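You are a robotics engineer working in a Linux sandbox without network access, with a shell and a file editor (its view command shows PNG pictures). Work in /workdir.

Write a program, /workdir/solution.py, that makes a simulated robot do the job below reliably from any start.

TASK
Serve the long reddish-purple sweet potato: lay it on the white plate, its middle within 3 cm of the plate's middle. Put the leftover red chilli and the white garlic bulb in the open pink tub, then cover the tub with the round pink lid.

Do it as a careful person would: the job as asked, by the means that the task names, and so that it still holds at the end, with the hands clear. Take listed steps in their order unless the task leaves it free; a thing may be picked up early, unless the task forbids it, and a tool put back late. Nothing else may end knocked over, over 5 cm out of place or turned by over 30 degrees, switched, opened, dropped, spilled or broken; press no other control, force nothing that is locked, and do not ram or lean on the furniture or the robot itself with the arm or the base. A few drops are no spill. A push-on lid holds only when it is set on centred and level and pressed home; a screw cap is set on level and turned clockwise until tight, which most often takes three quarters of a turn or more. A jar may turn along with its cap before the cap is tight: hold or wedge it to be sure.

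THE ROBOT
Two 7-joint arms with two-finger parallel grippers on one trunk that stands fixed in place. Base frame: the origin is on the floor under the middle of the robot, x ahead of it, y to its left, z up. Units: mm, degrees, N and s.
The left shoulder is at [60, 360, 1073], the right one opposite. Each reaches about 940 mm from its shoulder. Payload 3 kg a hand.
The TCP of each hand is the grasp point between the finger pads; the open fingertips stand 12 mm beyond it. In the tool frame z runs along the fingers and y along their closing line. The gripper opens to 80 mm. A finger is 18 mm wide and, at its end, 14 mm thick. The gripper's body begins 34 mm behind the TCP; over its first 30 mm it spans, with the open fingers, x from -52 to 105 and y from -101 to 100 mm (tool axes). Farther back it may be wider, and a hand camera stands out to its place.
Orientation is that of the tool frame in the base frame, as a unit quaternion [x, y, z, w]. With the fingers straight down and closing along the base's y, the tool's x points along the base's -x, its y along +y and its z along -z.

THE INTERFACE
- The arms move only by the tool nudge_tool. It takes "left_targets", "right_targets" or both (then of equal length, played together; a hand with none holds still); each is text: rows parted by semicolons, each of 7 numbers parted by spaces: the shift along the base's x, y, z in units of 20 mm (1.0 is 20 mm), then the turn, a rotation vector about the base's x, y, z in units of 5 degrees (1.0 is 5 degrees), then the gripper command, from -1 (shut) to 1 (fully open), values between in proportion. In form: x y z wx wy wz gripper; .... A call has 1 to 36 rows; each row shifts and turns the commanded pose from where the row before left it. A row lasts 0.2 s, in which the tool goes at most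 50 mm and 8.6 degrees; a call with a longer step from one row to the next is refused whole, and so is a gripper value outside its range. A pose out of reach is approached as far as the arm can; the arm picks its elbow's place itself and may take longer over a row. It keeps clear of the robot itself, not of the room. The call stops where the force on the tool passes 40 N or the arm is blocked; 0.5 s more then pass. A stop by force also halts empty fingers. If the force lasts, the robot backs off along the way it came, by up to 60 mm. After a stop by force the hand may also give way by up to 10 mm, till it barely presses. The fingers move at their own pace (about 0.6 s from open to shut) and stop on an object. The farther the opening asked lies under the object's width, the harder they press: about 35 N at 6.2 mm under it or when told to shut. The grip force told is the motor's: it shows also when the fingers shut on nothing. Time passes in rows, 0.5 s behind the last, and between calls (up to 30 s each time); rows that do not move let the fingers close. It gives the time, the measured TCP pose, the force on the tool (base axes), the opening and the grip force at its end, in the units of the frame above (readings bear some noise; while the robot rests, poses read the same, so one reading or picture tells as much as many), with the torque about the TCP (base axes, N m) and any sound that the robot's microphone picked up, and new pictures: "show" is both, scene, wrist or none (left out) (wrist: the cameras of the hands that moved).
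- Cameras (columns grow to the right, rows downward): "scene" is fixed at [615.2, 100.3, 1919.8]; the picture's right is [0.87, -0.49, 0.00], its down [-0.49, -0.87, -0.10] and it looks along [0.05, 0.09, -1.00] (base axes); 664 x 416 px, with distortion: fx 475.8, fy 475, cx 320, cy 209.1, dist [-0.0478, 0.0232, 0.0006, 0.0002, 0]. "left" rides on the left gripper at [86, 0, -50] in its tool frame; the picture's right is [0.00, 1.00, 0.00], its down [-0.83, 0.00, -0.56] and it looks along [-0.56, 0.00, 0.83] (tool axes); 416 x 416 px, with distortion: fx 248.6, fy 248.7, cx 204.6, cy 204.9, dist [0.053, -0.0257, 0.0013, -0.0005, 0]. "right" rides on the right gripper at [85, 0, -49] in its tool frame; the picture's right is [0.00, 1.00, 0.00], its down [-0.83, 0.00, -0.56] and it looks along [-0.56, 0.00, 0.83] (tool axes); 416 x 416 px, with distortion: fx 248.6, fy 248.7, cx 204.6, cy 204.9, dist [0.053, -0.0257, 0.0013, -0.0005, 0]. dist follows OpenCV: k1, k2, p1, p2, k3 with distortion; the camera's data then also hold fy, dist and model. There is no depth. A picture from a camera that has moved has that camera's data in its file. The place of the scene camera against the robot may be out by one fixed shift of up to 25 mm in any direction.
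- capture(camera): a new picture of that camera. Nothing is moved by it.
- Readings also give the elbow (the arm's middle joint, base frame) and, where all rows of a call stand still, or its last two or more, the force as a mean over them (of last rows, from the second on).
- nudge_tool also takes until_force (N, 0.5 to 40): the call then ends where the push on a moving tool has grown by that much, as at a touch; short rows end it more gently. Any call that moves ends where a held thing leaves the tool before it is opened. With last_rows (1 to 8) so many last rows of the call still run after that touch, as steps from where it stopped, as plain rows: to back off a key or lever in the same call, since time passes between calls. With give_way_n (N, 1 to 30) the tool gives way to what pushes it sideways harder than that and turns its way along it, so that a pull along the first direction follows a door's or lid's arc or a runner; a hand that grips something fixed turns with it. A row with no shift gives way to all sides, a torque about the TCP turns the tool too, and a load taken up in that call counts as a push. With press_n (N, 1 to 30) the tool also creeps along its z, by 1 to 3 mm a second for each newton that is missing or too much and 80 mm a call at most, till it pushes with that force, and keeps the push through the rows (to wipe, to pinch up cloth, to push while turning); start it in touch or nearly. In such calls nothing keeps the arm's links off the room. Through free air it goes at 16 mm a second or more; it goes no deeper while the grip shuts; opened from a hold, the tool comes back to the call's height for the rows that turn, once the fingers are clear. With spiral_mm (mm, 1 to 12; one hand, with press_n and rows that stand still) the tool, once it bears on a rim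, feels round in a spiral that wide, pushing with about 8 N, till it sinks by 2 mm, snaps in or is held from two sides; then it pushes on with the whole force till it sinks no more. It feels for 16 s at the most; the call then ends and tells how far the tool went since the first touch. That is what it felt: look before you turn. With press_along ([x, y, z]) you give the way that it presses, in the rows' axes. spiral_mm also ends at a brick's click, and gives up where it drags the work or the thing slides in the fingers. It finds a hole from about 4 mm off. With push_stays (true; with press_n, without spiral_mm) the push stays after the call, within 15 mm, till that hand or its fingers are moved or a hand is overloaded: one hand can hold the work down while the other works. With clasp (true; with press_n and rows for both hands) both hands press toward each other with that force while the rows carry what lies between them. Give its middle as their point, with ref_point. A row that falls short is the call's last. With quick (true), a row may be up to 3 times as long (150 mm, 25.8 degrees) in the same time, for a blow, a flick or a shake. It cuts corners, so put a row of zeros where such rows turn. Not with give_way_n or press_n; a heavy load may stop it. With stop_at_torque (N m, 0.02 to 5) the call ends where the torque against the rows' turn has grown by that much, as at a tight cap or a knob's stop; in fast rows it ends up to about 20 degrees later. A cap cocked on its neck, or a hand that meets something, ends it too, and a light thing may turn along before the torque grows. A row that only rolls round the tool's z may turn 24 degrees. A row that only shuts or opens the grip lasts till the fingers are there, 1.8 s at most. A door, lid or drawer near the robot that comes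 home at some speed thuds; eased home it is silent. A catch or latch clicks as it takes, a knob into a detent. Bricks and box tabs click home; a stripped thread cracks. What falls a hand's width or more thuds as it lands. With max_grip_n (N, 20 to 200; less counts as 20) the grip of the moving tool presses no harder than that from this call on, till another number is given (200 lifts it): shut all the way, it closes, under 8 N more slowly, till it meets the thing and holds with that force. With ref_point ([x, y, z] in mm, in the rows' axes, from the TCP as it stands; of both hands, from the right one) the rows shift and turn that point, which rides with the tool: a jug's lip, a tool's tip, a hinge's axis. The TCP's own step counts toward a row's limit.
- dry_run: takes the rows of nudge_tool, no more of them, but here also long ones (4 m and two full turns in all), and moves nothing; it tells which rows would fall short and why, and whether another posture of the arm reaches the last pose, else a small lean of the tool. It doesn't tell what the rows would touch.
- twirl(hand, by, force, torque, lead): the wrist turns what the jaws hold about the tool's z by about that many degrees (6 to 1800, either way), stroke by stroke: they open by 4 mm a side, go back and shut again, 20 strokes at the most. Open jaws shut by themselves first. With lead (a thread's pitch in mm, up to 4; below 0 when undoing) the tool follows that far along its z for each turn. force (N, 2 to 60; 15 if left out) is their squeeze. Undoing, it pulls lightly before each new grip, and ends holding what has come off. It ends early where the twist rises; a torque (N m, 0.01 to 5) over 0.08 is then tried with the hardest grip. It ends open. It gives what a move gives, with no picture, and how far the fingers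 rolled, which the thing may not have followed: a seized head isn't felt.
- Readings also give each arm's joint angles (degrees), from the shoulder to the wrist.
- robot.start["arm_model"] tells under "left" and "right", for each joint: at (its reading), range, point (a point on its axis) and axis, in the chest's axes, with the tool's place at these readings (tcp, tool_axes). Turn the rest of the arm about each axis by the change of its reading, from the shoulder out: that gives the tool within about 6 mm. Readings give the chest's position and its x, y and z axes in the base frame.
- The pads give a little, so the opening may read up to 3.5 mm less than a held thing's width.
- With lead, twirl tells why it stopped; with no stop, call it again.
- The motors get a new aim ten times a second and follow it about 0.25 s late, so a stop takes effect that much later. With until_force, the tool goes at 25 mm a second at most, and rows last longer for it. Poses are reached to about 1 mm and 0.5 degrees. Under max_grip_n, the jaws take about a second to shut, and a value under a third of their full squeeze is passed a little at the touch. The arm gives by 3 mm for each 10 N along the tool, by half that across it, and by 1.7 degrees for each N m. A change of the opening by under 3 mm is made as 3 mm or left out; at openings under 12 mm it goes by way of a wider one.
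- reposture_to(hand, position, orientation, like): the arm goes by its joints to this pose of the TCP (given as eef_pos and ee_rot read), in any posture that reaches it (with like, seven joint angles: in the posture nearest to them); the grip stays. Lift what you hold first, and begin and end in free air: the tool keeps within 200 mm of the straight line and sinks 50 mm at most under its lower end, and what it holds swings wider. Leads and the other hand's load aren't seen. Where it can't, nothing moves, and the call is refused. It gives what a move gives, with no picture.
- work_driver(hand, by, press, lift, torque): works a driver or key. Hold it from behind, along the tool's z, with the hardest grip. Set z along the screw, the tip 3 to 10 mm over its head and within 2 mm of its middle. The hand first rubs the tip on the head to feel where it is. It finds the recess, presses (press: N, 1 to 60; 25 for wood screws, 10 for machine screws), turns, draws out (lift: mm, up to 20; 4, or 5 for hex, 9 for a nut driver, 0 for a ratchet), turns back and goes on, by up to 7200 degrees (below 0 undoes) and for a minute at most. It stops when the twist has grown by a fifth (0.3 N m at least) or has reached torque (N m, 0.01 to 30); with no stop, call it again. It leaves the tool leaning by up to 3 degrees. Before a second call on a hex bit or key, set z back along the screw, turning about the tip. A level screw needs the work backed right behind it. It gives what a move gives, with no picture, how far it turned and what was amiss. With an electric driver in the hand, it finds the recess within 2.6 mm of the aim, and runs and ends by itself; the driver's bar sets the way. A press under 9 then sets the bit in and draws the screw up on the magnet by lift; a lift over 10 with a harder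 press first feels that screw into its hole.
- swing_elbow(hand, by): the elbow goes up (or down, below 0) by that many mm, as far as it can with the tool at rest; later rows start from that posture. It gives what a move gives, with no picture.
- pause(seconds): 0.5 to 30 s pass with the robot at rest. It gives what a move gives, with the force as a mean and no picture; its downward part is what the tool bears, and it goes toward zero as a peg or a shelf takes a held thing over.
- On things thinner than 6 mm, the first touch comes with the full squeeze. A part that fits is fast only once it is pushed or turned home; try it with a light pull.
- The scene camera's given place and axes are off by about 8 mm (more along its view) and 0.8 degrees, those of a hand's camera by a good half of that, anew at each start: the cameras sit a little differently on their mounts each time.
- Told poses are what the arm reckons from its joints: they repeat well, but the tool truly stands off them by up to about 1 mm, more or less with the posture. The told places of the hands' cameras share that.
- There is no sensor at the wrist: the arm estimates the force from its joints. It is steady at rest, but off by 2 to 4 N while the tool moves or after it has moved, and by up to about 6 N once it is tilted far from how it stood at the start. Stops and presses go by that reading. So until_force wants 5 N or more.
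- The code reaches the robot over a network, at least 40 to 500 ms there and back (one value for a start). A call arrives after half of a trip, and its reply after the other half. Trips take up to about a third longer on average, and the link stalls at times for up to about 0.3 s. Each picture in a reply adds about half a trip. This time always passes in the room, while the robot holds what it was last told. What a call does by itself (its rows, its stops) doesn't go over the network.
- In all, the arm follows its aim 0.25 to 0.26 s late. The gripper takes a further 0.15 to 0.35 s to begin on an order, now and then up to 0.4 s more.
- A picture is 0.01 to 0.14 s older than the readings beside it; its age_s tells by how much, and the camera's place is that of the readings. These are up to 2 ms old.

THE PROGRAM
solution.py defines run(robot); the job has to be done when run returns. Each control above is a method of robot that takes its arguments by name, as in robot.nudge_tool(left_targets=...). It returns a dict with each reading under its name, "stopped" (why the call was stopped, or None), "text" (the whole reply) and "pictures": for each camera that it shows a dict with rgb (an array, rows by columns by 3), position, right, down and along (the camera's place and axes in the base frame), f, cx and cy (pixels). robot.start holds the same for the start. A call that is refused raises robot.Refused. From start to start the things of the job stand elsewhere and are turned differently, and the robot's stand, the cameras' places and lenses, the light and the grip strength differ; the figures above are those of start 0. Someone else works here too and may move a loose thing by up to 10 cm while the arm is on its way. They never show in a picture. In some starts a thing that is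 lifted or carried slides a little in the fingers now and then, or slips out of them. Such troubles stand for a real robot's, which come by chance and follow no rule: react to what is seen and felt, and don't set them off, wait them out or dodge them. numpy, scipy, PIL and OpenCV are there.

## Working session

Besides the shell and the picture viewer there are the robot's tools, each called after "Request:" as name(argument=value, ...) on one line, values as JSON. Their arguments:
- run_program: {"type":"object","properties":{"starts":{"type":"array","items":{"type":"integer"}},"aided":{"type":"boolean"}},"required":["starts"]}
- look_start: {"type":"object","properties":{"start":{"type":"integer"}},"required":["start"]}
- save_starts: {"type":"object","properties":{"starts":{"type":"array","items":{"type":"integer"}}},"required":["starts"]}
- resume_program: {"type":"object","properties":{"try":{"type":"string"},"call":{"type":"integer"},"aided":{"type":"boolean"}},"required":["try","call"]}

Start 0 reads:
time: 0.0
left_eef_pos: [549.2, 410.0, 1202.8]
left_ee_rot: [0.0, 1.0, 0.0, 0.0]
left_contact_force: [0.0, 0.0, 0.0]
left_ft_torque: [0.0, 0.0, 0.0]
left_opening: 79.9
left_grasp_force: 0.1
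left_joint angles: [-5.5, -12.7, -0.3, 113.3, -0.1, 79.4, -5.8]
left_elbow: [71.0, 362.0, 1399.0]
right_eef_pos: [406.9, -55.7, 1257.8]
right_ee_rot: [0.0, 1.0, 0.0, 0.0]
right_contact_force: [0.0, 0.0, 0.0]
right_ft_torque: [0.0, 0.0, 0.0]
right_opening: 79.9
right_grasp_force: 0.0
right_joint angles: [32.8, -17.2, 7.1, 109.6, 2.1, 87.5, 39.4]
right_elbow: [42.1, -360.0, 1399.0]
chest position: [-0.1, -0.0, 1072.8]
chest axes: [[1.0, -0.0002, 0.0], [0.0002, 1.0, 0.0], [0.0, 0.0, 1.0]]
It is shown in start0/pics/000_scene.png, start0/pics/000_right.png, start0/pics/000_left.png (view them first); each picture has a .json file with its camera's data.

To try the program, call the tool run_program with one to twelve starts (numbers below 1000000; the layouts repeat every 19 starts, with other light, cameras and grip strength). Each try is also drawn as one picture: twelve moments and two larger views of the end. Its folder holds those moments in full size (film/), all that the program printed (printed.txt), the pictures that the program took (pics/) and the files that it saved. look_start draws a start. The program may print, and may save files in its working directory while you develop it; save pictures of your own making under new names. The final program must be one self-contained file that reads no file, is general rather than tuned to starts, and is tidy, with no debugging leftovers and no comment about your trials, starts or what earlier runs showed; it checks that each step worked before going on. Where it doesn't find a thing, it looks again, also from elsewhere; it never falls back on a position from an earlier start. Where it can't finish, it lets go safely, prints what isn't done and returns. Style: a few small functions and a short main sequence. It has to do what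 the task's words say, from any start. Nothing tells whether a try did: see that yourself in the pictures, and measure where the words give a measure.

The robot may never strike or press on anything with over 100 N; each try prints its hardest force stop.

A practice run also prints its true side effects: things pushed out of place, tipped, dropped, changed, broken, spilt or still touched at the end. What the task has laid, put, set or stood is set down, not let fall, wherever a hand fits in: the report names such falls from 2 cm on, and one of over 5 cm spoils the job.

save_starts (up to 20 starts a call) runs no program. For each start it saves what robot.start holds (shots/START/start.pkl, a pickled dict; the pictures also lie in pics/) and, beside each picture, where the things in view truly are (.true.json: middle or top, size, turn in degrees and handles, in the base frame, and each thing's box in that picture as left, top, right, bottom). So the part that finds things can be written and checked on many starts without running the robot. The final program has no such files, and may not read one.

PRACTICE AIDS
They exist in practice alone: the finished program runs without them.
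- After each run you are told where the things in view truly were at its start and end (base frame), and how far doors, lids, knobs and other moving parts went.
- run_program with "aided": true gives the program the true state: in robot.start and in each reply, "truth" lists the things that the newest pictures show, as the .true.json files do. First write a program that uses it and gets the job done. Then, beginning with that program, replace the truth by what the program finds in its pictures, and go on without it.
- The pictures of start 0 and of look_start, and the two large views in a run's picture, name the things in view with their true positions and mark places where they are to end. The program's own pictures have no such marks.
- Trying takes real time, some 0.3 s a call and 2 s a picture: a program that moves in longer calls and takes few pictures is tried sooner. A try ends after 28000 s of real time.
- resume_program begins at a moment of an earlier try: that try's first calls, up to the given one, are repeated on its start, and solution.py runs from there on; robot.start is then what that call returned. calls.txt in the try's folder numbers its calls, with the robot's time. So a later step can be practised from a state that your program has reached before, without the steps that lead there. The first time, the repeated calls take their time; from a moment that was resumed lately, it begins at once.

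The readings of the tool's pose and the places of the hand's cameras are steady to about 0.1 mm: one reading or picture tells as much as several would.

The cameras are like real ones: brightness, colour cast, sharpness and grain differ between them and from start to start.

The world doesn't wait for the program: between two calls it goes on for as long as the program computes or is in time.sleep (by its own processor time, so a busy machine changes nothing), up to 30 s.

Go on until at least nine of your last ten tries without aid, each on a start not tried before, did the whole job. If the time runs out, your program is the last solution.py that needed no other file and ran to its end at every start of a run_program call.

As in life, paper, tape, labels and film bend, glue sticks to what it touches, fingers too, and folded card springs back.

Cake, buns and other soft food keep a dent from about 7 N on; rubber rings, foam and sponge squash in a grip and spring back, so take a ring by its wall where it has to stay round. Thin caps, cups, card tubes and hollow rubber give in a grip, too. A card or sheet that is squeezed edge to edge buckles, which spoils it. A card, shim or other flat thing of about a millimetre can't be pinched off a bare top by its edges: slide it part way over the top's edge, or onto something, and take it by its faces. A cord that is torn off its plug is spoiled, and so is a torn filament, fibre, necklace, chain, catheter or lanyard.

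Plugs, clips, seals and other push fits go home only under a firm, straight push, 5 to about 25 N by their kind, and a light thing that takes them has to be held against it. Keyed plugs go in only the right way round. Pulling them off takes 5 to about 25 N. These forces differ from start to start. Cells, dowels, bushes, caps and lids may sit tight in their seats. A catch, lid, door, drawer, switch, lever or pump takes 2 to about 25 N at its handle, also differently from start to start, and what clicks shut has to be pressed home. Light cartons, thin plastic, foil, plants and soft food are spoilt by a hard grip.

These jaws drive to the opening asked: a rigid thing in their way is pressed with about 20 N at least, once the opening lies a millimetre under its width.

```bash
cd /workdir; ls -laR . | head -50; cat start0/pics/*.json
```

```text
.:
total 16
drwxr-xr-x  4 agent agent 4096 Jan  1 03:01 .
drwxr-xr-x 22 root  root  4096 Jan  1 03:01 ..
drwxr-xr-x  2 agent agent 4096 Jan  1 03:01 pics
drwxr-xr-x  3 agent agent 4096 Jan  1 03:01 start0

./pics:
total 8
drwxr-xr-x 2 agent agent 4096 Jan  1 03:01 .
drwxr-xr-x 4 agent agent 4096 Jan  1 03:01 ..

./start0:
total 12
drwxr-xr-x 3 agent agent 4096 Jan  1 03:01 .
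drwxr-xr-x 4 agent agent 4096 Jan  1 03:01 ..
drwxr-xr-x 2 agent agent 4096 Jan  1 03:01 pics

./start0/pics:
total 832
drwxr-xr-x 2 agent agent   4096 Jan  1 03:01 .
drwxr-xr-x 3 agent agent   4096 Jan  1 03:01 ..
-rw-r--r-- 1 agent agent    272 Jan  1  1970 000_left.json
-rw-r--r-- 1 agent agent 233893 Jan  1  1970 000_left.png
-rw-r--r-- 1 agent agent    271 Jan  1  1970 000_right.json
-rw-r--r-- 1 agent agent 212221 Jan  1  1970 000_right.png
-rw-r--r-- 1 agent agent    274 Jan  1  1970 000_scene.json
-rw-r--r-- 1 agent agent 377612 Jan  1  1970 000_scene.png
{"position": [463.2, 409.5, 1252.7], "right": [0.0001, 1.0, -0.0001], "down": [0.8261, -0.0001, 0.5636], "along": [0.5636, -0.0002, -0.8261], "f": 248.6, "cx": 204.6, "cy": 204.9, "fy": 248.7, "dist": [0.053, -0.0257, 0.0013, -0.0005, 0], "model": "radial", "age_s": 0.04}{"position": [321.6, -54.5, 1306.7], "right": [0.0002, 1.0, -0.0002], "down": [0.826, -0.0001, 0.5636], "along": [0.5636, -0.0003, -0.826], "f": 248.6, "cx": 204.6, "cy": 204.9, "fy": 248.7, "dist": [0.053, -0.0257, 0.0013, -0.0005, 0], "model": "radial", "age_s": 0.041}{"position": [615.2, 100.3, 1919.8], "right": [0.8718, -0.4899, 0.0], "down": [-0.4876, -0.8675, -0.0985], "along": [0.0483, 0.0859, -0.9951], "f": 475.8, "cx": 320.0, "cy": 209.1, "fy": 475.0, "dist": [-0.0478, 0.0232, 0.0006, 0.0002, 0], "model": "radial", "age_s": 0.044}
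```

View /workdir/start0/pics/000_scene.png

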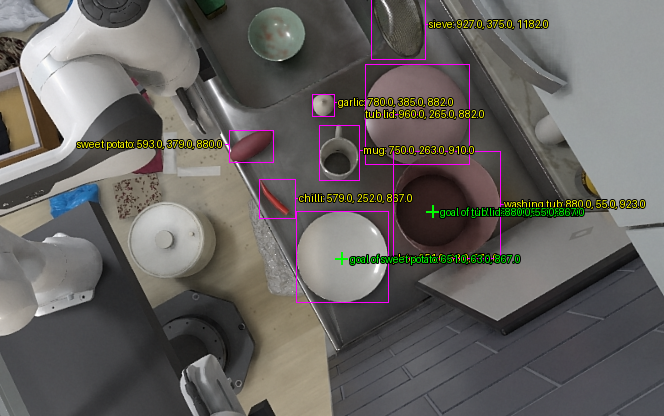

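View /workdir/start0/pics/000_right.png

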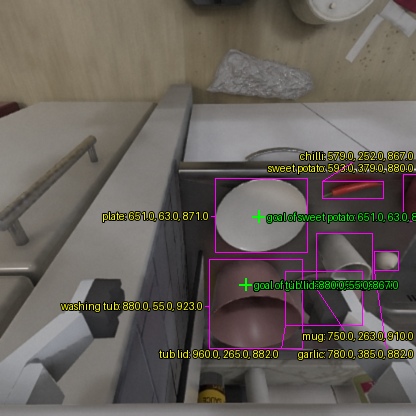

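View /workdir/start0/pics/000_left.png

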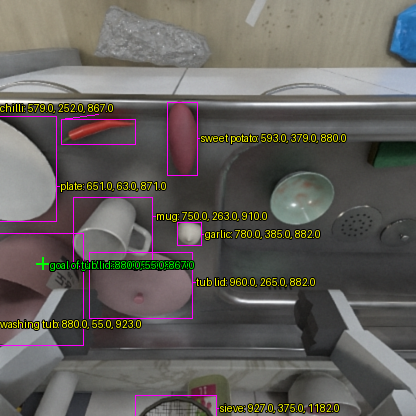

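Request:
save_starts(starts=[0,1,2,3,4,5,6,7,8,9,10,11,12,13,14,15,16,17,18])

```text
shots/0: start.pkl, pics/000_scene.true.json, pics/000_right.true.json, pics/000_left.true.json
shots/1: start.pkl, pics/000_scene.true.json, pics/000_right.true.json, pics/000_left.true.json
shots/2: start.pkl, pics/000_scene.true.json, pics/000_right.true.json, pics/000_left.true.json
shots/3: start.pkl, pics/000_scene.true.json, pics/000_right.true.json, pics/000_left.true.json
shots/4: start.pkl, pics/000_scene.true.json, pics/000_right.true.json, pics/000_left.true.json
shots/5: start.pkl, pics/000_scene.true.json, pics/000_right.true.json, pics/000_left.true.json
shots/6: start.pkl, pics/000_scene.true.json, pics/000_right.true.json, pics/000_left.true.json
shots/7: start.pkl, pics/000_scene.true.json, pics/000_right.true.json, pics/000_left.true.json
shots/8: start.pkl, pics/000_scene.true.json, pics/000_right.true.json, pics/000_left.true.json
shots/9: start.pkl, pics/000_scene.true.json, pics/000_right.true.json, pics/000_left.true.json
shots/10: start.pkl, pics/000_scene.true.json, pics/000_right.true.json, pics/000_left.true.json
shots/11: start.pkl, pics/000_scene.true.json, pics/000_right.true.json, pics/000_left.true.json
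shots/12: start.pkl, pics/000_scene.true.json, pics/000_right.true.json, pics/000_left.true.json
shots/13: start.pkl, pics/000_scene.true.json, pics/000_right.true.json, pics/000_left.true.json
shots/14: start.pkl, pics/000_scene.true.json, pics/000_right.true.json, pics/000_left.true.json
shots/15: start.pkl, pics/000_scene.true.json, pics/000_right.true.json, pics/000_left.true.json
shots/16: start.pkl, pics/000_scene.true.json, pics/000_right.true.json, pics/000_left.true.json
shots/17: start.pkl, pics/000_scene.true.json, pics/000_right.true.json, pics/000_left.true.json
shots/18: start.pkl, pics/000_scene.true.json, pics/000_right.true.json, pics/000_left.true.json
```

```bash
cd /workdir; ls -R shots/0; cat shots/0/pics/000_scene.true.json; echo; cat shots/0/pics/000_left.true.json; echo; python3 -c "
import pickle,pprint
s=pickle.load(open('shots/0/start.pkl','rb'))
for k,v in s.items():
    if k=='pictures':
        for c,p in v.items(): print(c,{a:(b if a!='rgb' else b.shape) for a,b in p.items()})
    else: print(k, repr(v))
"; nproc; free -g; python3 -V; pip list 2>/dev/null
```

```text
shots/0:
pics
start.pkl

shots/0/pics:
000_left.json
000_left.png
000_left.true.json
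000_right.json
000_right.png
000_right.true.json
000_scene.json
000_scene.png
000_scene.true.json
{"time_s": 0.0, "things": [{"name": "sweet potato", "centre": [593.0, 379.0, 880.0], "size": [115.0, 46.0, 42.0], "yaw": 1.0, "tilt": 10, "foot_top_z": [849.0, 911.0], "box": [229, 130, 273, 162]}, {"name": "plate", "centre": [651.0, 63.0, 871.0], "size": [200.0, 190.0, 21.0], "yaw": -97.0, "tilt": 0, "foot_top_z": [860.0, 881.0], "box": [296, 211, 388, 302]}, {"name": "chilli", "centre": [579.0, 252.0, 867.0], "size": [105.0, 18.0, 15.0], "yaw": 104.0, "tilt": 0, "foot_top_z": [860.0, 875.0], "box": [259, 179, 295, 218]}, {"name": "washing tub", "centre": [880.0, 55.0, 923.0], "size": [216.0, 205.0, 126.0], "yaw": -90.0, "tilt": 0, "foot_top_z": [860.0, 986.0], "box": [393, 151, 500, 258]}, {"name": "garlic", "centre": [780.0, 385.0, 882.0], "size": [52.0, 50.0, 46.0], "yaw": 17.0, "tilt": 14, "foot_top_z": [851.0, 912.0], "box": [312, 94, 334, 116]}, {"name": "tub lid", "centre": [960.0, 265.0, 882.0], "size": [240.0, 240.0, 44.0], "yaw": -90.0, "tilt": 0, "foot_top_z": [860.0, 904.0], "handles": [[960.0, 265.0, 900.0]], "box": [365, 64, 469, 164]}, {"name": "sieve", "centre": [927.0, 375.0, 1182.0], "size": [151.0, 31.0, 171.0], "yaw": -90.0, "tilt": 8, "foot_top_z": [1095.0, 1269.0], "box": [371, -9, 425, 59]}, {"name": "mug", "centre": [750.0, 263.0, 910.0], "size": [119.0, 80.0, 100.0], "yaw": 60.0, "tilt": 0, "foot_top_z": [860.0, 960.0], "handles": [[777.0, 309.0, 917.0]], "box": [319, 125, 359, 180]}]}
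{"time_s": 0.0, "things": [{"name": "sweet potato", "centre": [593.0, 379.0, 880.0], "size": [115.0, 46.0, 42.0], "yaw": 1.0, "tilt": 10, "foot_top_z": [849.0, 911.0], "box": [167, 102, 197, 175]}, {"name": "plate", "centre": [651.0, 63.0, 871.0], "size": [200.0, 190.0, 21.0], "yaw": -97.0, "tilt": 0, "foot_top_z": [860.0, 881.0], "box": [-9, 116, 56, 221]}, {"name": "chilli", "centre": [579.0, 252.0, 867.0], "size": [105.0, 18.0, 15.0], "yaw": 104.0, "tilt": 0, "foot_top_z": [860.0, 875.0], "box": [61, 119, 135, 144]}, {"name": "washing tub", "centre": [880.0, 55.0, 923.0], "size": [216.0, 205.0, 126.0], "yaw": -90.0, "tilt": 0, "foot_top_z": [860.0, 986.0], "box": [-10, 233, 83, 345]}, {"name": "garlic", "centre": [780.0, 385.0, 882.0], "size": [52.0, 50.0, 46.0], "yaw": 17.0, "tilt": 14, "foot_top_z": [851.0, 912.0], "box": [177, 222, 201, 245]}, {"name": "tub lid", "centre": [960.0, 265.0, 882.0], "size": [240.0, 240.0, 44.0], "yaw": -90.0, "tilt": 0, "foot_top_z": [860.0, 904.0], "handles": [[960.0, 265.0, 900.0]], "box": [89, 252, 192, 318]}, {"name": "sieve", "centre": [927.0, 375.0, 1182.0], "size": [151.0, 31.0, 171.0], "yaw": -90.0, "tilt": 8, "foot_top_z": [1095.0, 1269.0], "box": [135, 395, 216, 419]}, {"name": "mug", "centre": [750.0, 263.0, 910.0], "size": [119.0, 80.0, 100.0], "yaw": 60.0, "tilt": 0, "foot_top_z": [860.0, 960.0], "handles": [[777.0, 309.0, 917.0]], "box": [73, 197, 152, 266]}]}
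stopped None
text 'time: 0.0\nleft_eef_pos: [549.2, 410.0, 1202.8]\nleft_ee_rot: [0.0, 1.0, 0.0, 0.0]\nleft_contact_force: [0.0, 0.0, 0.0]\nleft_ft_torque: [0.0, 0.0, 0.0]\nleft_opening: 79.9\nleft_grasp_force: 0.1\nleft_joint angles: [-5.5, -12.7, -0.3, 113.3, -0.1, 79.4, -5.8]\nleft_elbow: [71.0, 362.0, 1399.0]\nright_eef_pos: [406.9, -55.7, 1257.8]\nright_ee_rot: [0.0, 1.0, 0.0, 0.0]\nright_contact_force: [0.0, 0.0, 0.0]\nright_ft_torque: [0.0, 0.0, 0.0]\nright_opening: 79.9\nright_grasp_force: 0.0\nright_joint angles: [32.8, -17.2, 7.1, 109.6, 2.1, 87.5, 39.4]\nright_elbow: [42.1, -360.0, 1399.0]\nchest position: [-0.1, -0.0, 1072.8]\nchest axes: [[1.0, -0.0002, 0.0], [0.0002, 1.0, 0.0], [0.0, 0.0, 1.0]]'
time 0.0
left_eef_pos [549.2, 410.0, 1202.8]
left_ee_rot [0.0, 1.0, 0.0, 0.0]
left_contact_force [0.0, 0.0, 0.0]
left_ft_torque [0.0, 0.0, 0.0]
left_opening 79.9
left_grasp_force 0.1
left_joint angles [-5.5, -12.7, -0.3, 113.3, -0.1, 79.4, -5.8]
left_elbow [71.0, 362.0, 1399.0]
right_eef_pos [406.9, -55.7, 1257.8]
right_ee_rot [0.0, 1.0, 0.0, 0.0]
right_contact_force [0.0, 0.0, 0.0]
right_ft_torque [0.0, 0.0, 0.0]
right_opening 79.9
right_grasp_force 0.0
right_joint angles [32.8, -17.2, 7.1, 109.6, 2.1, 87.5, 39.4]
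right_elbow [42.1, -360.0, 1399.0]
chest position [-0.1, -0.0, 1072.8]
chest axes [[1.0, -0.0002, 0.0], [0.0002, 1.0, 0.0], [0.0, 0.0, 1.0]]
scene {'position': array([ 615.2,  100.3, 1919.8]), 'right': array([ 0.8718, -0.4899,  0.    ]), 'down': array([-0.4876, -0.8675, -0.0985]), 'along': array([ 0.0483,  0.0859, -0.9951]), 'f': 475.8, 'cx': 320.0, 'cy': 209.1, 'fy': 475.0, 'dist': array([-0.0478,  0.0232,  0.0006,  0.0002,  0.    ]), 'model': 'radial', 'age_s': 0.044, 'rgb': (416, 664, 3)}
right {'position': array([ 321.6,  -54.5, 1306.7]), 'right': array([ 2.e-04,  1.e+00, -2.e-04]), 'down': array([ 8.260e-01, -1.000e-04,  5.636e-01]), 'along': array([ 5.636e-01, -3.000e-04, -8.260e-01]), 'f': 248.6, 'cx': 204.6, 'cy': 204.9, 'fy': 248.7, 'dist': array([ 0.053 , -0.0257,  0.0013, -0.0005,  0.    ]), 'model': 'radial', 'age_s': 0.041, 'rgb': (416, 416, 3)}
left {'position': array([ 463.2,  409.5, 1252.7]), 'right': array([ 1.e-04,  1.e+00, -1.e-04]), 'down': array([ 8.261e-01, -1.000e-04,  5.636e-01]), 'along': array([ 5.636e-01, -2.000e-04, -8.261e-01]), 'f': 248.6, 'cx': 204.6, 'cy': 204.9, 'fy': 248.7, 'dist': array([ 0.053 , -0.0257,  0.0013, -0.0005,  0.    ]), 'model': 'radial', 'age_s': 0.04, 'rgb': (416, 416, 3)}
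arm_model {'left': {'at': [-5.48, -12.7, -0.32, 113.31, -0.07, 79.37, -5.81], 'range': [[-164.0, 164.0], [-99.0, 99.0], [-164.0, 164.0], [6.0, 174.0], [-164.0, 164.0], [-33.0, 179.0], [-209.0, 119.0]], 'point': [[60.0, 360.0, 0.0], [60.0, 360.0, 0.0], [-9.1, 353.4, 308.3], [70.9, 361.5, 326.4], [461.5, 401.2, 336.8], [461.5, 401.2, 336.8], [549.1, 410.0, 229.8]], 'axis': [[0.0, 0.0, -1.0], [-0.0955, 0.9954, 0.0], [0.2188, 0.021, -0.9755], [-0.101, 0.9949, -0.0012], [-0.9779, -0.099, 0.1841], [-0.1008, 0.9949, 0.0], [-0.0003, 0.0, 1.0]], 'slides': [False, False, False, False, False, False, False], 'tcp': [549.2, 410.0, 129.8], 'tool_axes': [[-1.0, 0.0004, -0.0003], [0.0004, 1.0, 0.0], [0.0003, 0.0, -1.0]]}, 'right': {'at': [32.75, -17.21, 7.06, 109.58, 2.07, 87.47, 39.44], 'range': [[-164.0, 164.0], [-99.0, 99.0], [-164.0, 164.0], [6.0, 174.0], [-164.0, 164.0], [-33.0, 179.0], [-209.0, 119.0]], 'point': [[60.0, -360.0, 0.0], [60.0, -360.0, 0.0], [-18.6, -410.6, 301.9], [41.7, -359.7, 326.1], [338.9, -111.6, 391.7], [338.9, -111.6, 391.7], [407.0, -55.7, 284.7]], 'axis': [[0.0, 0.0, 1.0], [-0.541, 0.841, 0.0], [-0.2488, -0.16, 0.9552], [-0.6357, 0.7711, -0.0364], [0.7719, 0.6343, -0.0436], [-0.6349, 0.7726, -0.0002], [0.0005, 0.0002, -1.0]], 'slides': [False, False, False, False, False, False, False], 'tcp': [407.0, -55.7, 184.7], 'tool_axes': [[-1.0, 0.0005, -0.0005], [0.0005, 1.0, 0.0002], [0.0005, 0.0002, -1.0]]}}
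2
               total        used        free      shared  buff/cache   available
Mem:               3           0           3           0           0           3
Swap:              0           0           0
Python 3.13.15
```

```bash
cd /workdir; mkdir -p v; python3 -c "
from PIL import Image, ImageDraw
for name,ids in (('a',range(0,6)),('b',range(6,12)),('c',range(12,19))):
    ids=list(ids)
    W=Image.new('RGB',(664*2,416*((len(ids)+1)//2)))
    for k,i in enumerate(ids):
        im=Image.open(f'shots/{i}/pics/000_scene.png').convert('RGB'); ImageDraw.Draw(im).text((5,5),str(i),fill=(255,255,0))
        W.paste(im,(664*(k%2),416*(k//2)))
    W.save(f'v/m{name}.png')
"
```

```text
(no output)
```

View /workdir/v/ma.png

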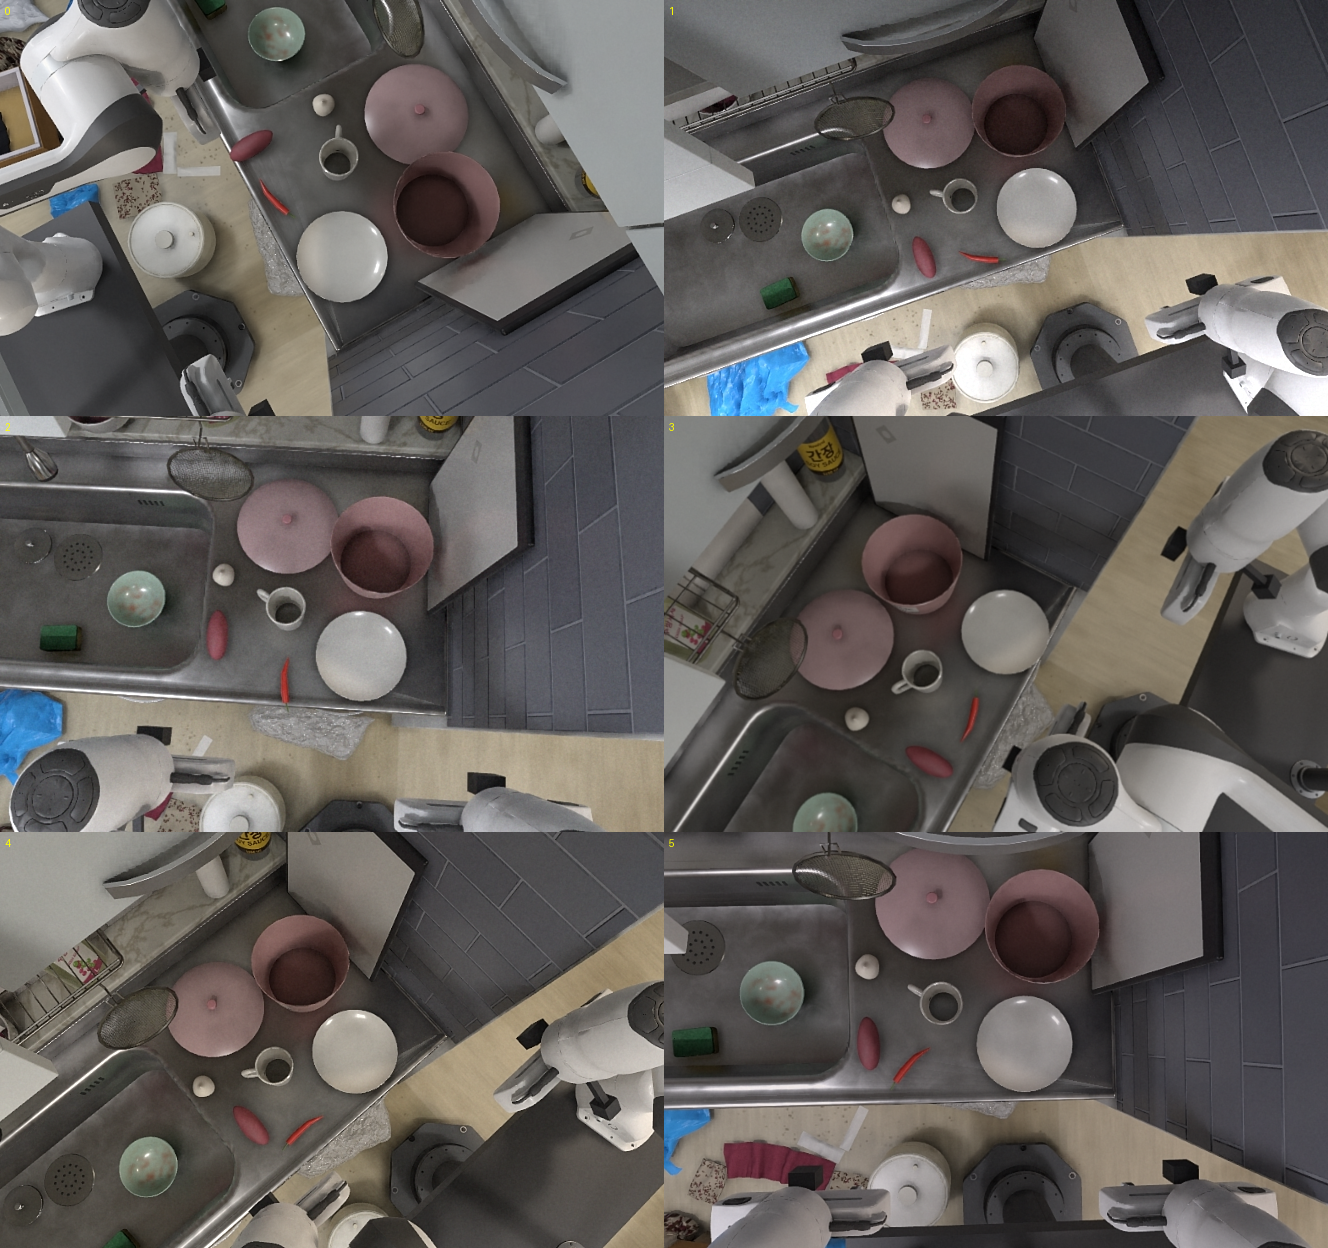

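View /workdir/v/mb.png

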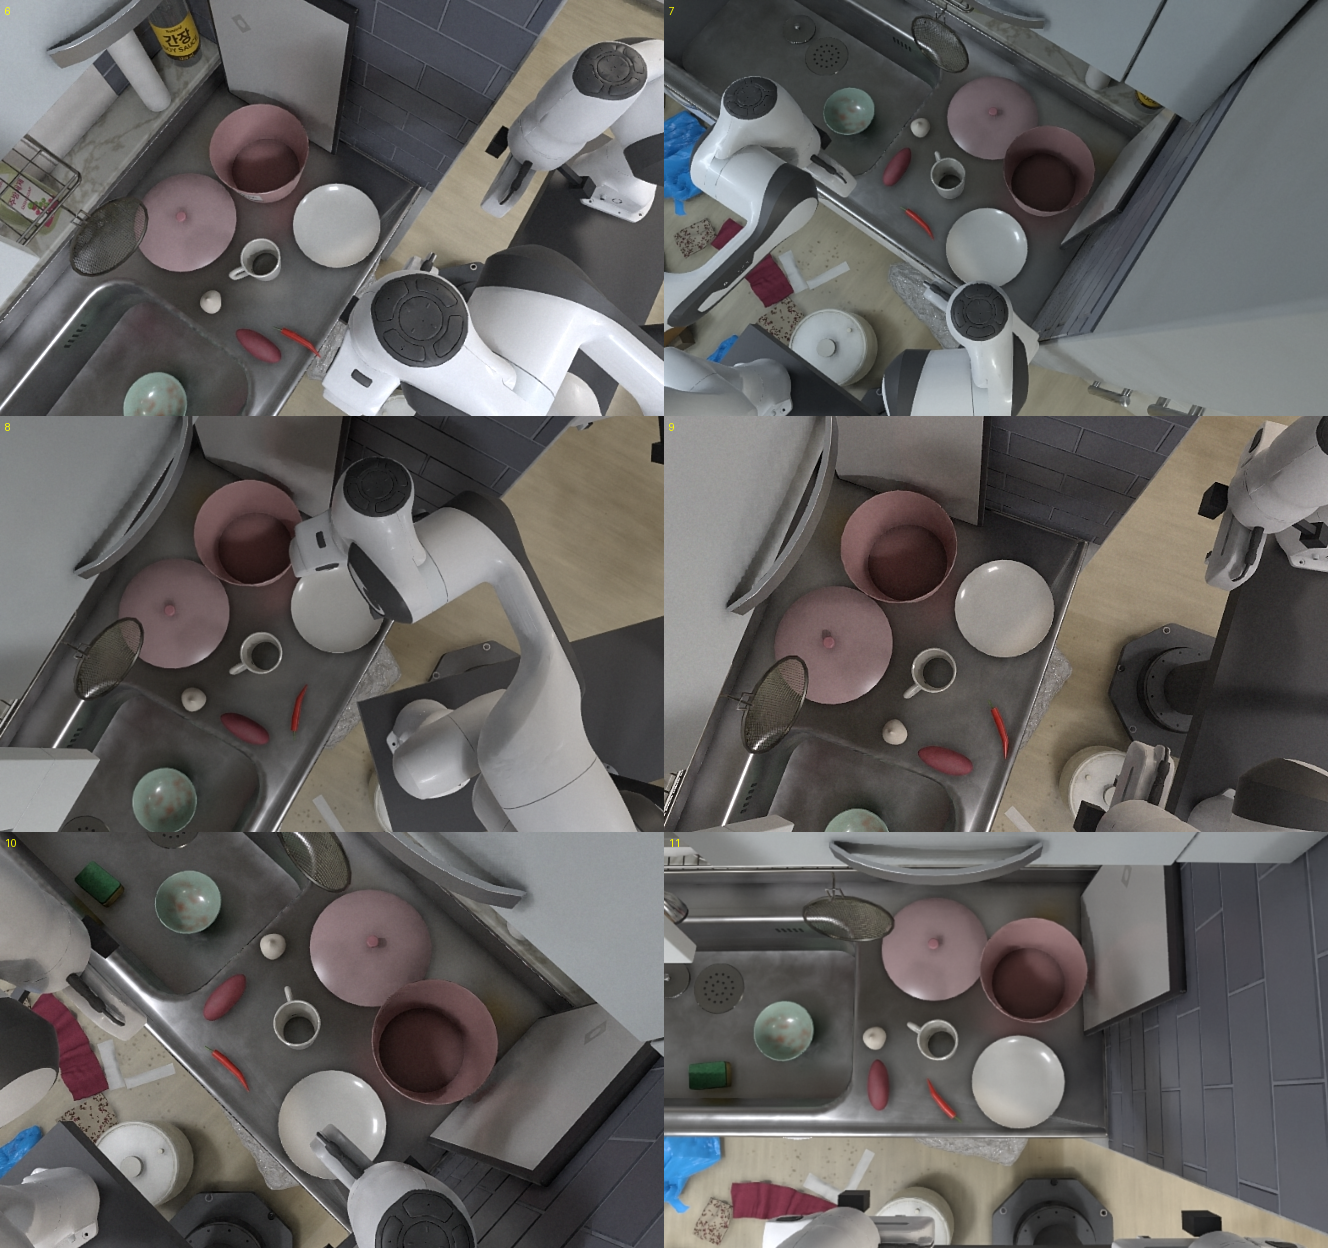

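View /workdir/v/mc.png

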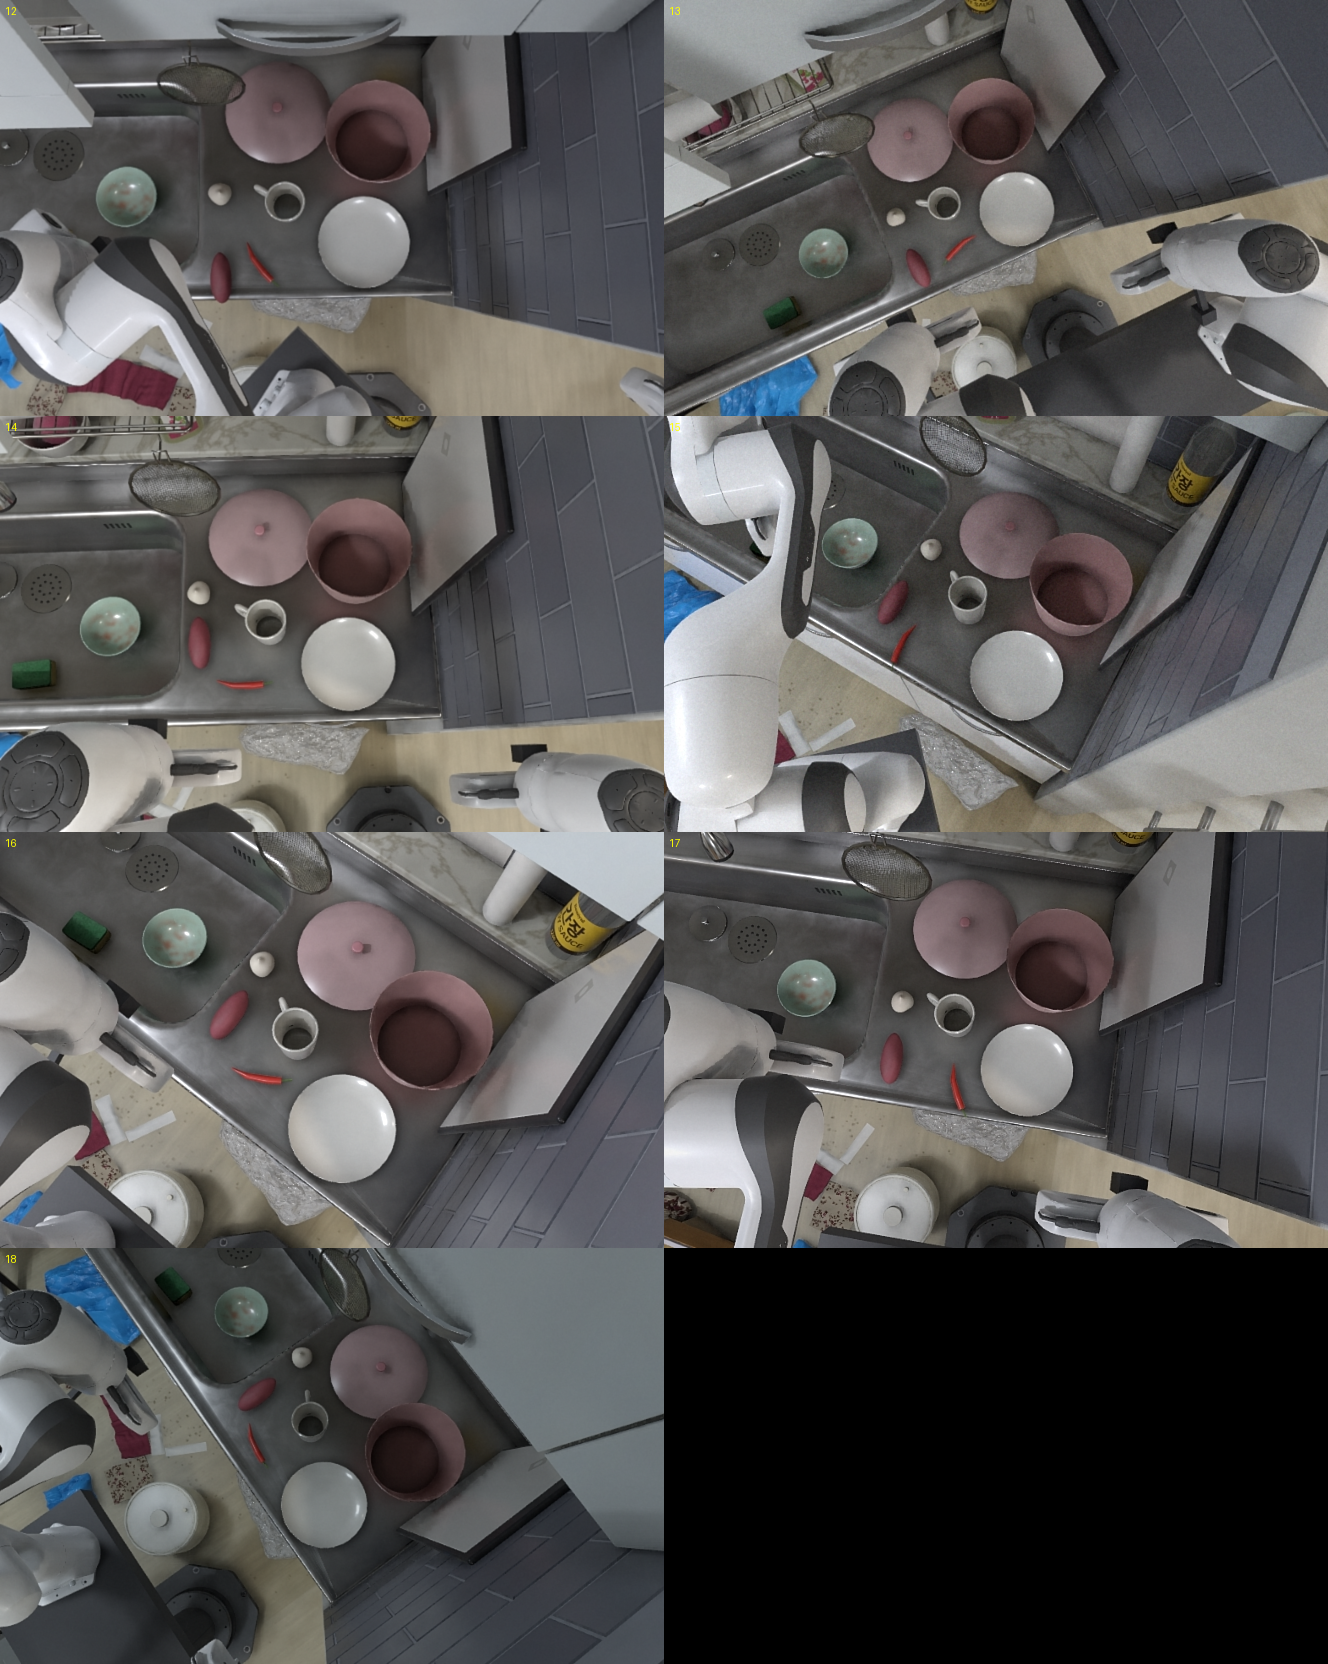

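```bash
cd /workdir; python3 -c "
import pickle,json,numpy as np
np.set_printoptions(precision=2,suppress=True,linewidth=200)
for i in range(19):
    s=pickle.load(open(f'shots/{i}/start.pkl','rb'))
    T={}
    for c in ('scene','left','right'):
        for t in json.load(open(f'shots/{i}/pics/000_{c}.true.json'))['things']: T[t['name']]=t
    print(i,'L',s['left_eef_pos'],s['left_ee_rot'],'R',s['right_eef_pos'],s['right_ee_rot'],'chest',s['chest position'],'cam',s['pictures']['scene']['position'],s['pictures']['scene']['f'])
    print('    '+' | '.join(f\"{n.split()[-1][:6]} {' '.join(str(int(v)) for v in T[n]['centre'])} y{int(T[n]['yaw'])}\" for n in ('sweet potato','chilli','garlic','plate','washing tub','tub lid','mug','sieve') if n in T), [n for n in T if n not in ('sweet potato','chilli','garlic','plate','washing tub','tub lid','mug','sieve')])
    if i==0: S={}
    for n,t in T.items(): S.setdefault(n,set()).add((tuple(t['size']),t['tilt']))
print(S)
"
```

```text
0 L [549.2, 410.0, 1202.8] [0.0, 1.0, 0.0, 0.0] R [406.9, -55.7, 1257.8] [0.0, 1.0, 0.0, 0.0] chest [-0.1, -0.0, 1072.8] cam [ 615.2  100.3 1919.8] 475.8
    potato 593 379 880 y1 | chilli 579 252 867 y104 | garlic 780 385 882 y17 | plate 651 63 871 y-97 | tub 880 55 923 y-90 | lid 960 265 882 y-90 | mug 750 263 910 y60 | sieve 927 375 1182 y-90 []
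1 L [478.3, 418.6, 1260.3] [0.001, 1.0, 0.0, -0.001] R [402.9, -77.1, 1197.3] [0.0, 1.0, 0.0, 0.0] chest [-0.0, -0.1, 1072.9] cam [ 619.8  206.1 1932. ] 424.5
    potato 636 387 880 y1 | chilli 589 257 867 y63 | garlic 783 396 882 y-133 | plate 660 80 871 y-90 | tub 880 55 923 y-90 | lid 960 265 882 y-90 []
2 L [437.9, 365.7, 1262.6] [-0.002, 1.0, -0.001, -0.002] R [409.5, -30.7, 1299.8] [0.0, 1.0, 0.0, 0.0] chest [-0.1, 0.1, 1073.0] cam [ 511.7  170.7 1925.8] 484.0
    potato 685 401 880 y1 | chilli 593 244 867 y5 | garlic 825 403 882 y1 | plate 660 80 871 y-90 | tub 880 55 923 y-90 | lid 960 265 882 y-90 []
3 L [467.1, 327.3, 1207.8] [-0.001, 1.0, 0.0, 0.0] R [408.6, -41.0, 1248.8] [0.001, 1.0, 0.0, 0.001] chest [0.0, -0.0, 1072.9] cam [ 546.1  366.2 1896.8] 465.9
    potato 642 400 880 y1 | chilli 610 280 867 y104 | garlic 825 403 882 y1 | plate 639 69 871 y96 | tub 880 55 923 y-90 | lid 960 265 882 y-90 | mug 750 263 910 y60 []
4 L [400.6, 384.8, 1228.7] [-0.001, 1.0, 0.0, 0.001] R [332.3, -50.2, 1237.9] [0.0, 1.0, 0.0, 0.0] chest [-0.1, -0.1, 1072.8] cam [ 471.2  265.6 1908. ] 451.6
    potato 585 374 880 y1 | chilli 502 288 867 y-90 | garlic 724 403 882 y1 | plate 560 80 871 y-90 | tub 780 55 923 y-90 | lid 860 265 882 y-90 | mug 650 263 910 y60 | sieve 826 375 1182 y-90 []
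5 L [411.0, 405.1, 1225.3] [0.0, 1.0, 0.0, 0.0] R [404.9, -65.3, 1227.7] [0.0, 1.0, 0.0, -0.001] chest [-0.1, 0.1, 1073.1] cam [ 629.4  205.5 1912.6] 501.6
    potato 617 403 880 y1 | chilli 573 319 867 y-44 | garlic 774 403 882 y1 | plate 610 80 871 y-90 | tub 830 55 923 y-90 | lid 910 265 882 y-90 []
6 L [384.5, 374.4, 1259.2] [-0.003, 1.0, -0.003, -0.003] R [334.7, 32.7, 1198.1] [-0.002, 1.0, 0.0, -0.001] chest [0.0, 0.0, 1073.0] cam [ 428.2  442.9 1875. ] 456.0
    potato 552 497 880 y1 | chilli 482 438 867 y-177 | garlic 693 477 882 y-177 | plate 560 180 871 y-90 | tub 780 155 923 y-90 | lid 860 365 882 y-90 | mug 650 363 910 y60 []
7 L [542.9, 383.4, 1254.8] [0.0, 1.0, 0.0, 0.0] R [484.7, -21.2, 1244.0] [0.0, 1.0, 0.0, 0.0] chest [-0.1, 0.1, 1073.0] cam [ 440.8  -32.7 2173.4] 541.2
    potato 704 386 880 y1 | chilli 621 251 867 y-99 | garlic 824 403 882 y1 | plate 660 80 871 y-90 | tub 880 55 923 y-90 | lid 960 265 882 y-90 | mug 750 263 910 y60 | sieve 926 375 1182 y-90 []
8 L [393.1, 464.2, 1213.0] [-0.001, 1.0, 0.0, 0.0] R [481.8, 56.0, 1290.2] [0.0, 1.0, 0.0, 0.0] chest [0.1, 0.0, 1073.1] cam [ 222.1  579.7 2003.3] 541.2
    potato 178 743 880 y46 | chilli 190 626 867 y-27 | garlic 262 833 882 y46 | plate 375 488 871 y-45 | tub 548 626 923 y-45 | lid 456 831 882 y-45 | mug 309 682 910 y105 | sieve 354 885 1182 y-45 ['fridge freezer door', 'chopping board']Traceback (most recent call last):
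  File "<string>", line 12, in <module>
    for n,t in T.items(): S.setdefault(n,set()).add((tuple(t['size']),t['tilt']))
                                                           ~^^^^^^^^
KeyError: 'size'
```

```bash
cd /workdir; python3 -c "
import pickle,json,numpy as np
np.set_printoptions(precision=2,suppress=True,linewidth=200)
S={};O={}
N=('sweet potato','chilli','garlic','plate','washing tub','tub lid','mug','sieve')
for i in range(19):
    s=pickle.load(open(f'shots/{i}/start.pkl','rb'))
    T={}
    for c in ('scene','left','right'):
        for t in json.load(open(f'shots/{i}/pics/000_{c}.true.json'))['things']: T[t['name']]=t
    if i>7:
      print(i,'L',s['left_eef_pos'],'R',s['right_eef_pos'],'chest',s['chest position'],'cam',s['pictures']['scene']['position'],s['pictures']['scene']['f'])
      print('    '+' | '.join(f\"{n.split()[-1][:6]} {' '.join(str(int(v)) for v in T[n]['centre'])} y{int(T[n]['yaw'])}\" for n in N if n in T), [n for n in T if n not in N])
    for n,t in T.items():
        if n in N: S.setdefault(n,set()).add((tuple(t['size']),t['tilt']))
        else: O[(i,n)]=t
print(S)
for k,v in O.items(): print(k,v)
"
```

```text
8 L [393.1, 464.2, 1213.0] R [481.8, 56.0, 1290.2] chest [0.1, 0.0, 1073.1] cam [ 222.1  579.7 2003.3] 541.2
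    potato 178 743 880 y46 | chilli 190 626 867 y-27 | garlic 262 833 882 y46 | plate 375 488 871 y-45 | tub 548 626 923 y-45 | lid 456 831 882 y-45 | mug 309 682 910 y105 | sieve 354 885 1182 y-45 ['fridge freezer door', 'chopping board']
9 L [442.2, 354.2, 1268.6] R [405.3, -65.8, 1235.7] chest [-0.0, -0.1, 1073.1] cam [ 629.6  264.2 1937.3] 541.2
    potato 667 402 880 y1 | chilli 583 314 867 y127 | garlic 780 383 882 y-163 | plate 660 80 871 y-90 | tub 880 55 923 y-90 | lid 960 265 882 y-90 []
10 L [478.1, 409.8, 1271.4] R [535.8, -7.9, 1224.0] chest [0.1, 0.0, 1073.0] cam [ 558.1  116.  1877.7] 541.2
    potato 589 395 880 y1 | chilli 502 288 867 y-90 | garlic 724 403 882 y1 | plate 560 80 871 y-90 | tub 780 55 923 y-90 | lid 860 265 882 y-90 | mug 650 263 910 y60 | sieve 826 375 1182 y-90 ['chopping board']
11 L [351.2, 417.0, 1253.5] R [336.2, 0.5, 1304.2] chest [0.0, 0.0, 1072.9] cam [ 510.8  255.9 1959.8] 504.8
    potato 552 482 880 y1 | chilli 521 350 867 y39 | garlic 655 495 882 y-22 | plate 560 180 871 y-90 | tub 780 155 923 y-90 | lid 860 365 882 y-90 []
12 L [68.6, 779.7, 1256.3] R [483.1, 45.0, 1260.0] chest [0.0, -0.0, 1072.9] cam [ 285.8  546.6 2050.6] 541.2
    potato 137 693 880 y46 | chilli 215 657 867 y81 | garlic 266 823 882 y134 | plate 410 523 871 y-45 | tub 583 661 923 y-45 | lid 491 866 882 y-45 | sieve 390 920 1182 y-45 ['fridge freezer door', 'paper cup stack']
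13 L [454.0, 355.8, 1279.6] R [406.1, -56.9, 1250.6] chest [0.2, 0.1, 1073.2] cam [ 537.3  214.1 1891.3] 390.3
    potato 575 384 880 y1 | chilli 582 260 867 y-71 | garlic 723 382 882 y137 | plate 610 80 871 y-90 | tub 830 55 923 y-90 | lid 910 265 882 y-90 | sieve 876 375 1182 y-90 []
14 L [379.2, 439.9, 1296.7] R [335.4, -15.5, 1212.7] chest [0.1, -0.0, 1072.9] cam [ 409.5  264.5 1908.7] 491.9
    potato 613 497 880 y1 | chilli 522 409 867 y87 | garlic 725 503 882 y1 | plate 560 180 871 y-90 | tub 780 155 923 y-90 | lid 860 365 882 y-90 []
15 L [69.4, 779.6, 1264.5] R [482.2, 55.3, 1276.3] chest [-0.1, -0.1, 1073.2] cam [ 272.7  253.3 1995.4] 538.4
    potato 187 756 880 y46 | chilli 187 659 867 y51 | garlic 298 868 882 y46 | plate 410 523 871 y-45 | tub 583 661 923 y-45 | lid 491 866 882 y-45 | sieve 390 920 1182 y-45 ['fridge freezer door']
16 L [441.2, 361.4, 1237.1] R [334.0, -37.0, 1219.7] chest [0.0, 0.1, 1073.0] cam [ 478.6   58.8 1887.3] 541.2
    potato 603 385 880 y1 | chilli 540 267 867 y116 | garlic 725 403 882 y1 | plate 560 80 871 y-90 | tub 780 55 923 y-90 | lid 860 265 882 y-90 | mug 650 263 910 y60 | sieve 827 375 1182 y-90 []
17 L [532.9, 443.3, 1258.1] R [409.8, -21.2, 1267.1] chest [-0.1, -0.1, 1072.9] cam [ 513.3  150.1 1880.2] 469.7
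    potato 587 374 880 y1 | chilli 548 226 867 y23 | garlic 716 372 882 y-176 | plate 610 80 871 y-90 | tub 830 55 923 y-90 | lid 910 265 882 y-90 | mug 700 263 910 y60 | sieve 876 375 1182 y-90 []
18 L [495.3, 427.4, 1205.3] R [400.3, -90.8, 1251.5] chest [0.0, -0.0, 1073.1] cam [ 631.3   66.4 1950.1] 467.4
    potato 684 389 880 y1 | chilli 610 294 867 y78 | garlic 824 403 882 y1 | plate 660 80 871 y-90 | tub 880 55 923 y-90 | lid 960 265 882 y-90 | mug 750 263 910 y60 | sieve 926 375 1182 y-90 []
{'sweet potato': {((115.0, 46.0, 42.0), 10)}, 'plate': {((200.0, 190.0, 21.0), 0)}, 'chilli': {((105.0, 18.0, 15.0), 0)}, 'washing tub': {((216.0, 205.0, 126.0), 0)}, 'garlic': {((52.0, 50.0, 46.0), 14)}, 'tub lid': {((240.0, 240.0, 44.0), 0)}, 'sieve': {((151.0, 31.0, 171.0), 8)}, 'mug': {((119.0, 80.0, 100.0), 0)}}
(8, 'fridge freezer door') {'name': 'fridge freezer door', 'centre': [796.0, -7.0, 1265.0], 'handles': [[580.0, 99.0, 1324.0]], 'moves': 'turns', 'axis': [0.0, 0.0, 1.0], 'pivot': [978.0, -200.0, 1265.0], 'now': 0.0, 'shut_open': [0.0, 112.0], 'box': [57, 219, 412, 420]}
(8, 'chopping board') {'name': 'chopping board', 'centre': [683.0, 555.0, 1090.0], 'size': [330.0, 460.0, 12.0], 'yaw': -135.0, 'tilt': 85, 'foot_top_z': [860.0, 1319.0]}
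(10, 'chopping board') {'name': 'chopping board', 'centre': [825.0, -91.0, 1090.0], 'size': [330.0, 460.0, 12.0], 'yaw': 180.0, 'tilt': 85, 'foot_top_z': [860.0, 1319.0], 'box': [58, 173, 184, 420]}
(12, 'fridge freezer door') {'name': 'fridge freezer door', 'centre': [832.0, 29.0, 1265.0], 'handles': [[615.0, 135.0, 1324.0]], 'moves': 'turns', 'axis': [0.0, 0.0, 1.0], 'pivot': [1013.0, -164.0, 1265.0], 'now': 0.0, 'shut_open': [0.0, 112.0], 'box': [79, 257, 388, 420]}
(12, 'paper cup stack') {'name': 'paper cup stack', 'centre': [295.0, 1111.0, 1318.0], 'size': [74.0, 74.0, 130.0], 'yaw': -92.0, 'tilt': 82, 'foot_top_z': [1267.0, 1369.0]}
(15, 'fridge freezer door') {'name': 'fridge freezer door', 'centre': [832.0, 28.0, 1265.0], 'handles': [[615.0, 134.0, 1324.0]], 'moves': 'turns', 'axis': [0.0, 0.0, 1.0], 'pivot': [1013.0, -165.0, 1265.0], 'now': 0.0, 'shut_open': [0.0, 112.0], 'box': [81, 250, 374, 420]}
```

```bash
cd /workdir; python3 -c "
from PIL import Image, ImageDraw
ids=[0,4,6,8,12,15]
W=Image.new('RGB',(416*4,416*3))
for k,i in enumerate(ids):
    for j,c in enumerate(('right','left')):
        im=Image.open(f'shots/{i}/pics/000_{c}.png').convert('RGB'); ImageDraw.Draw(im).text((5,5),str(i)+c,fill=(255,255,0))
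        W.paste(im,(416*(2*(k%2)+j),416*(k//2)))
W.save(f'v/w.png')
"
```

```text
(no output)
```

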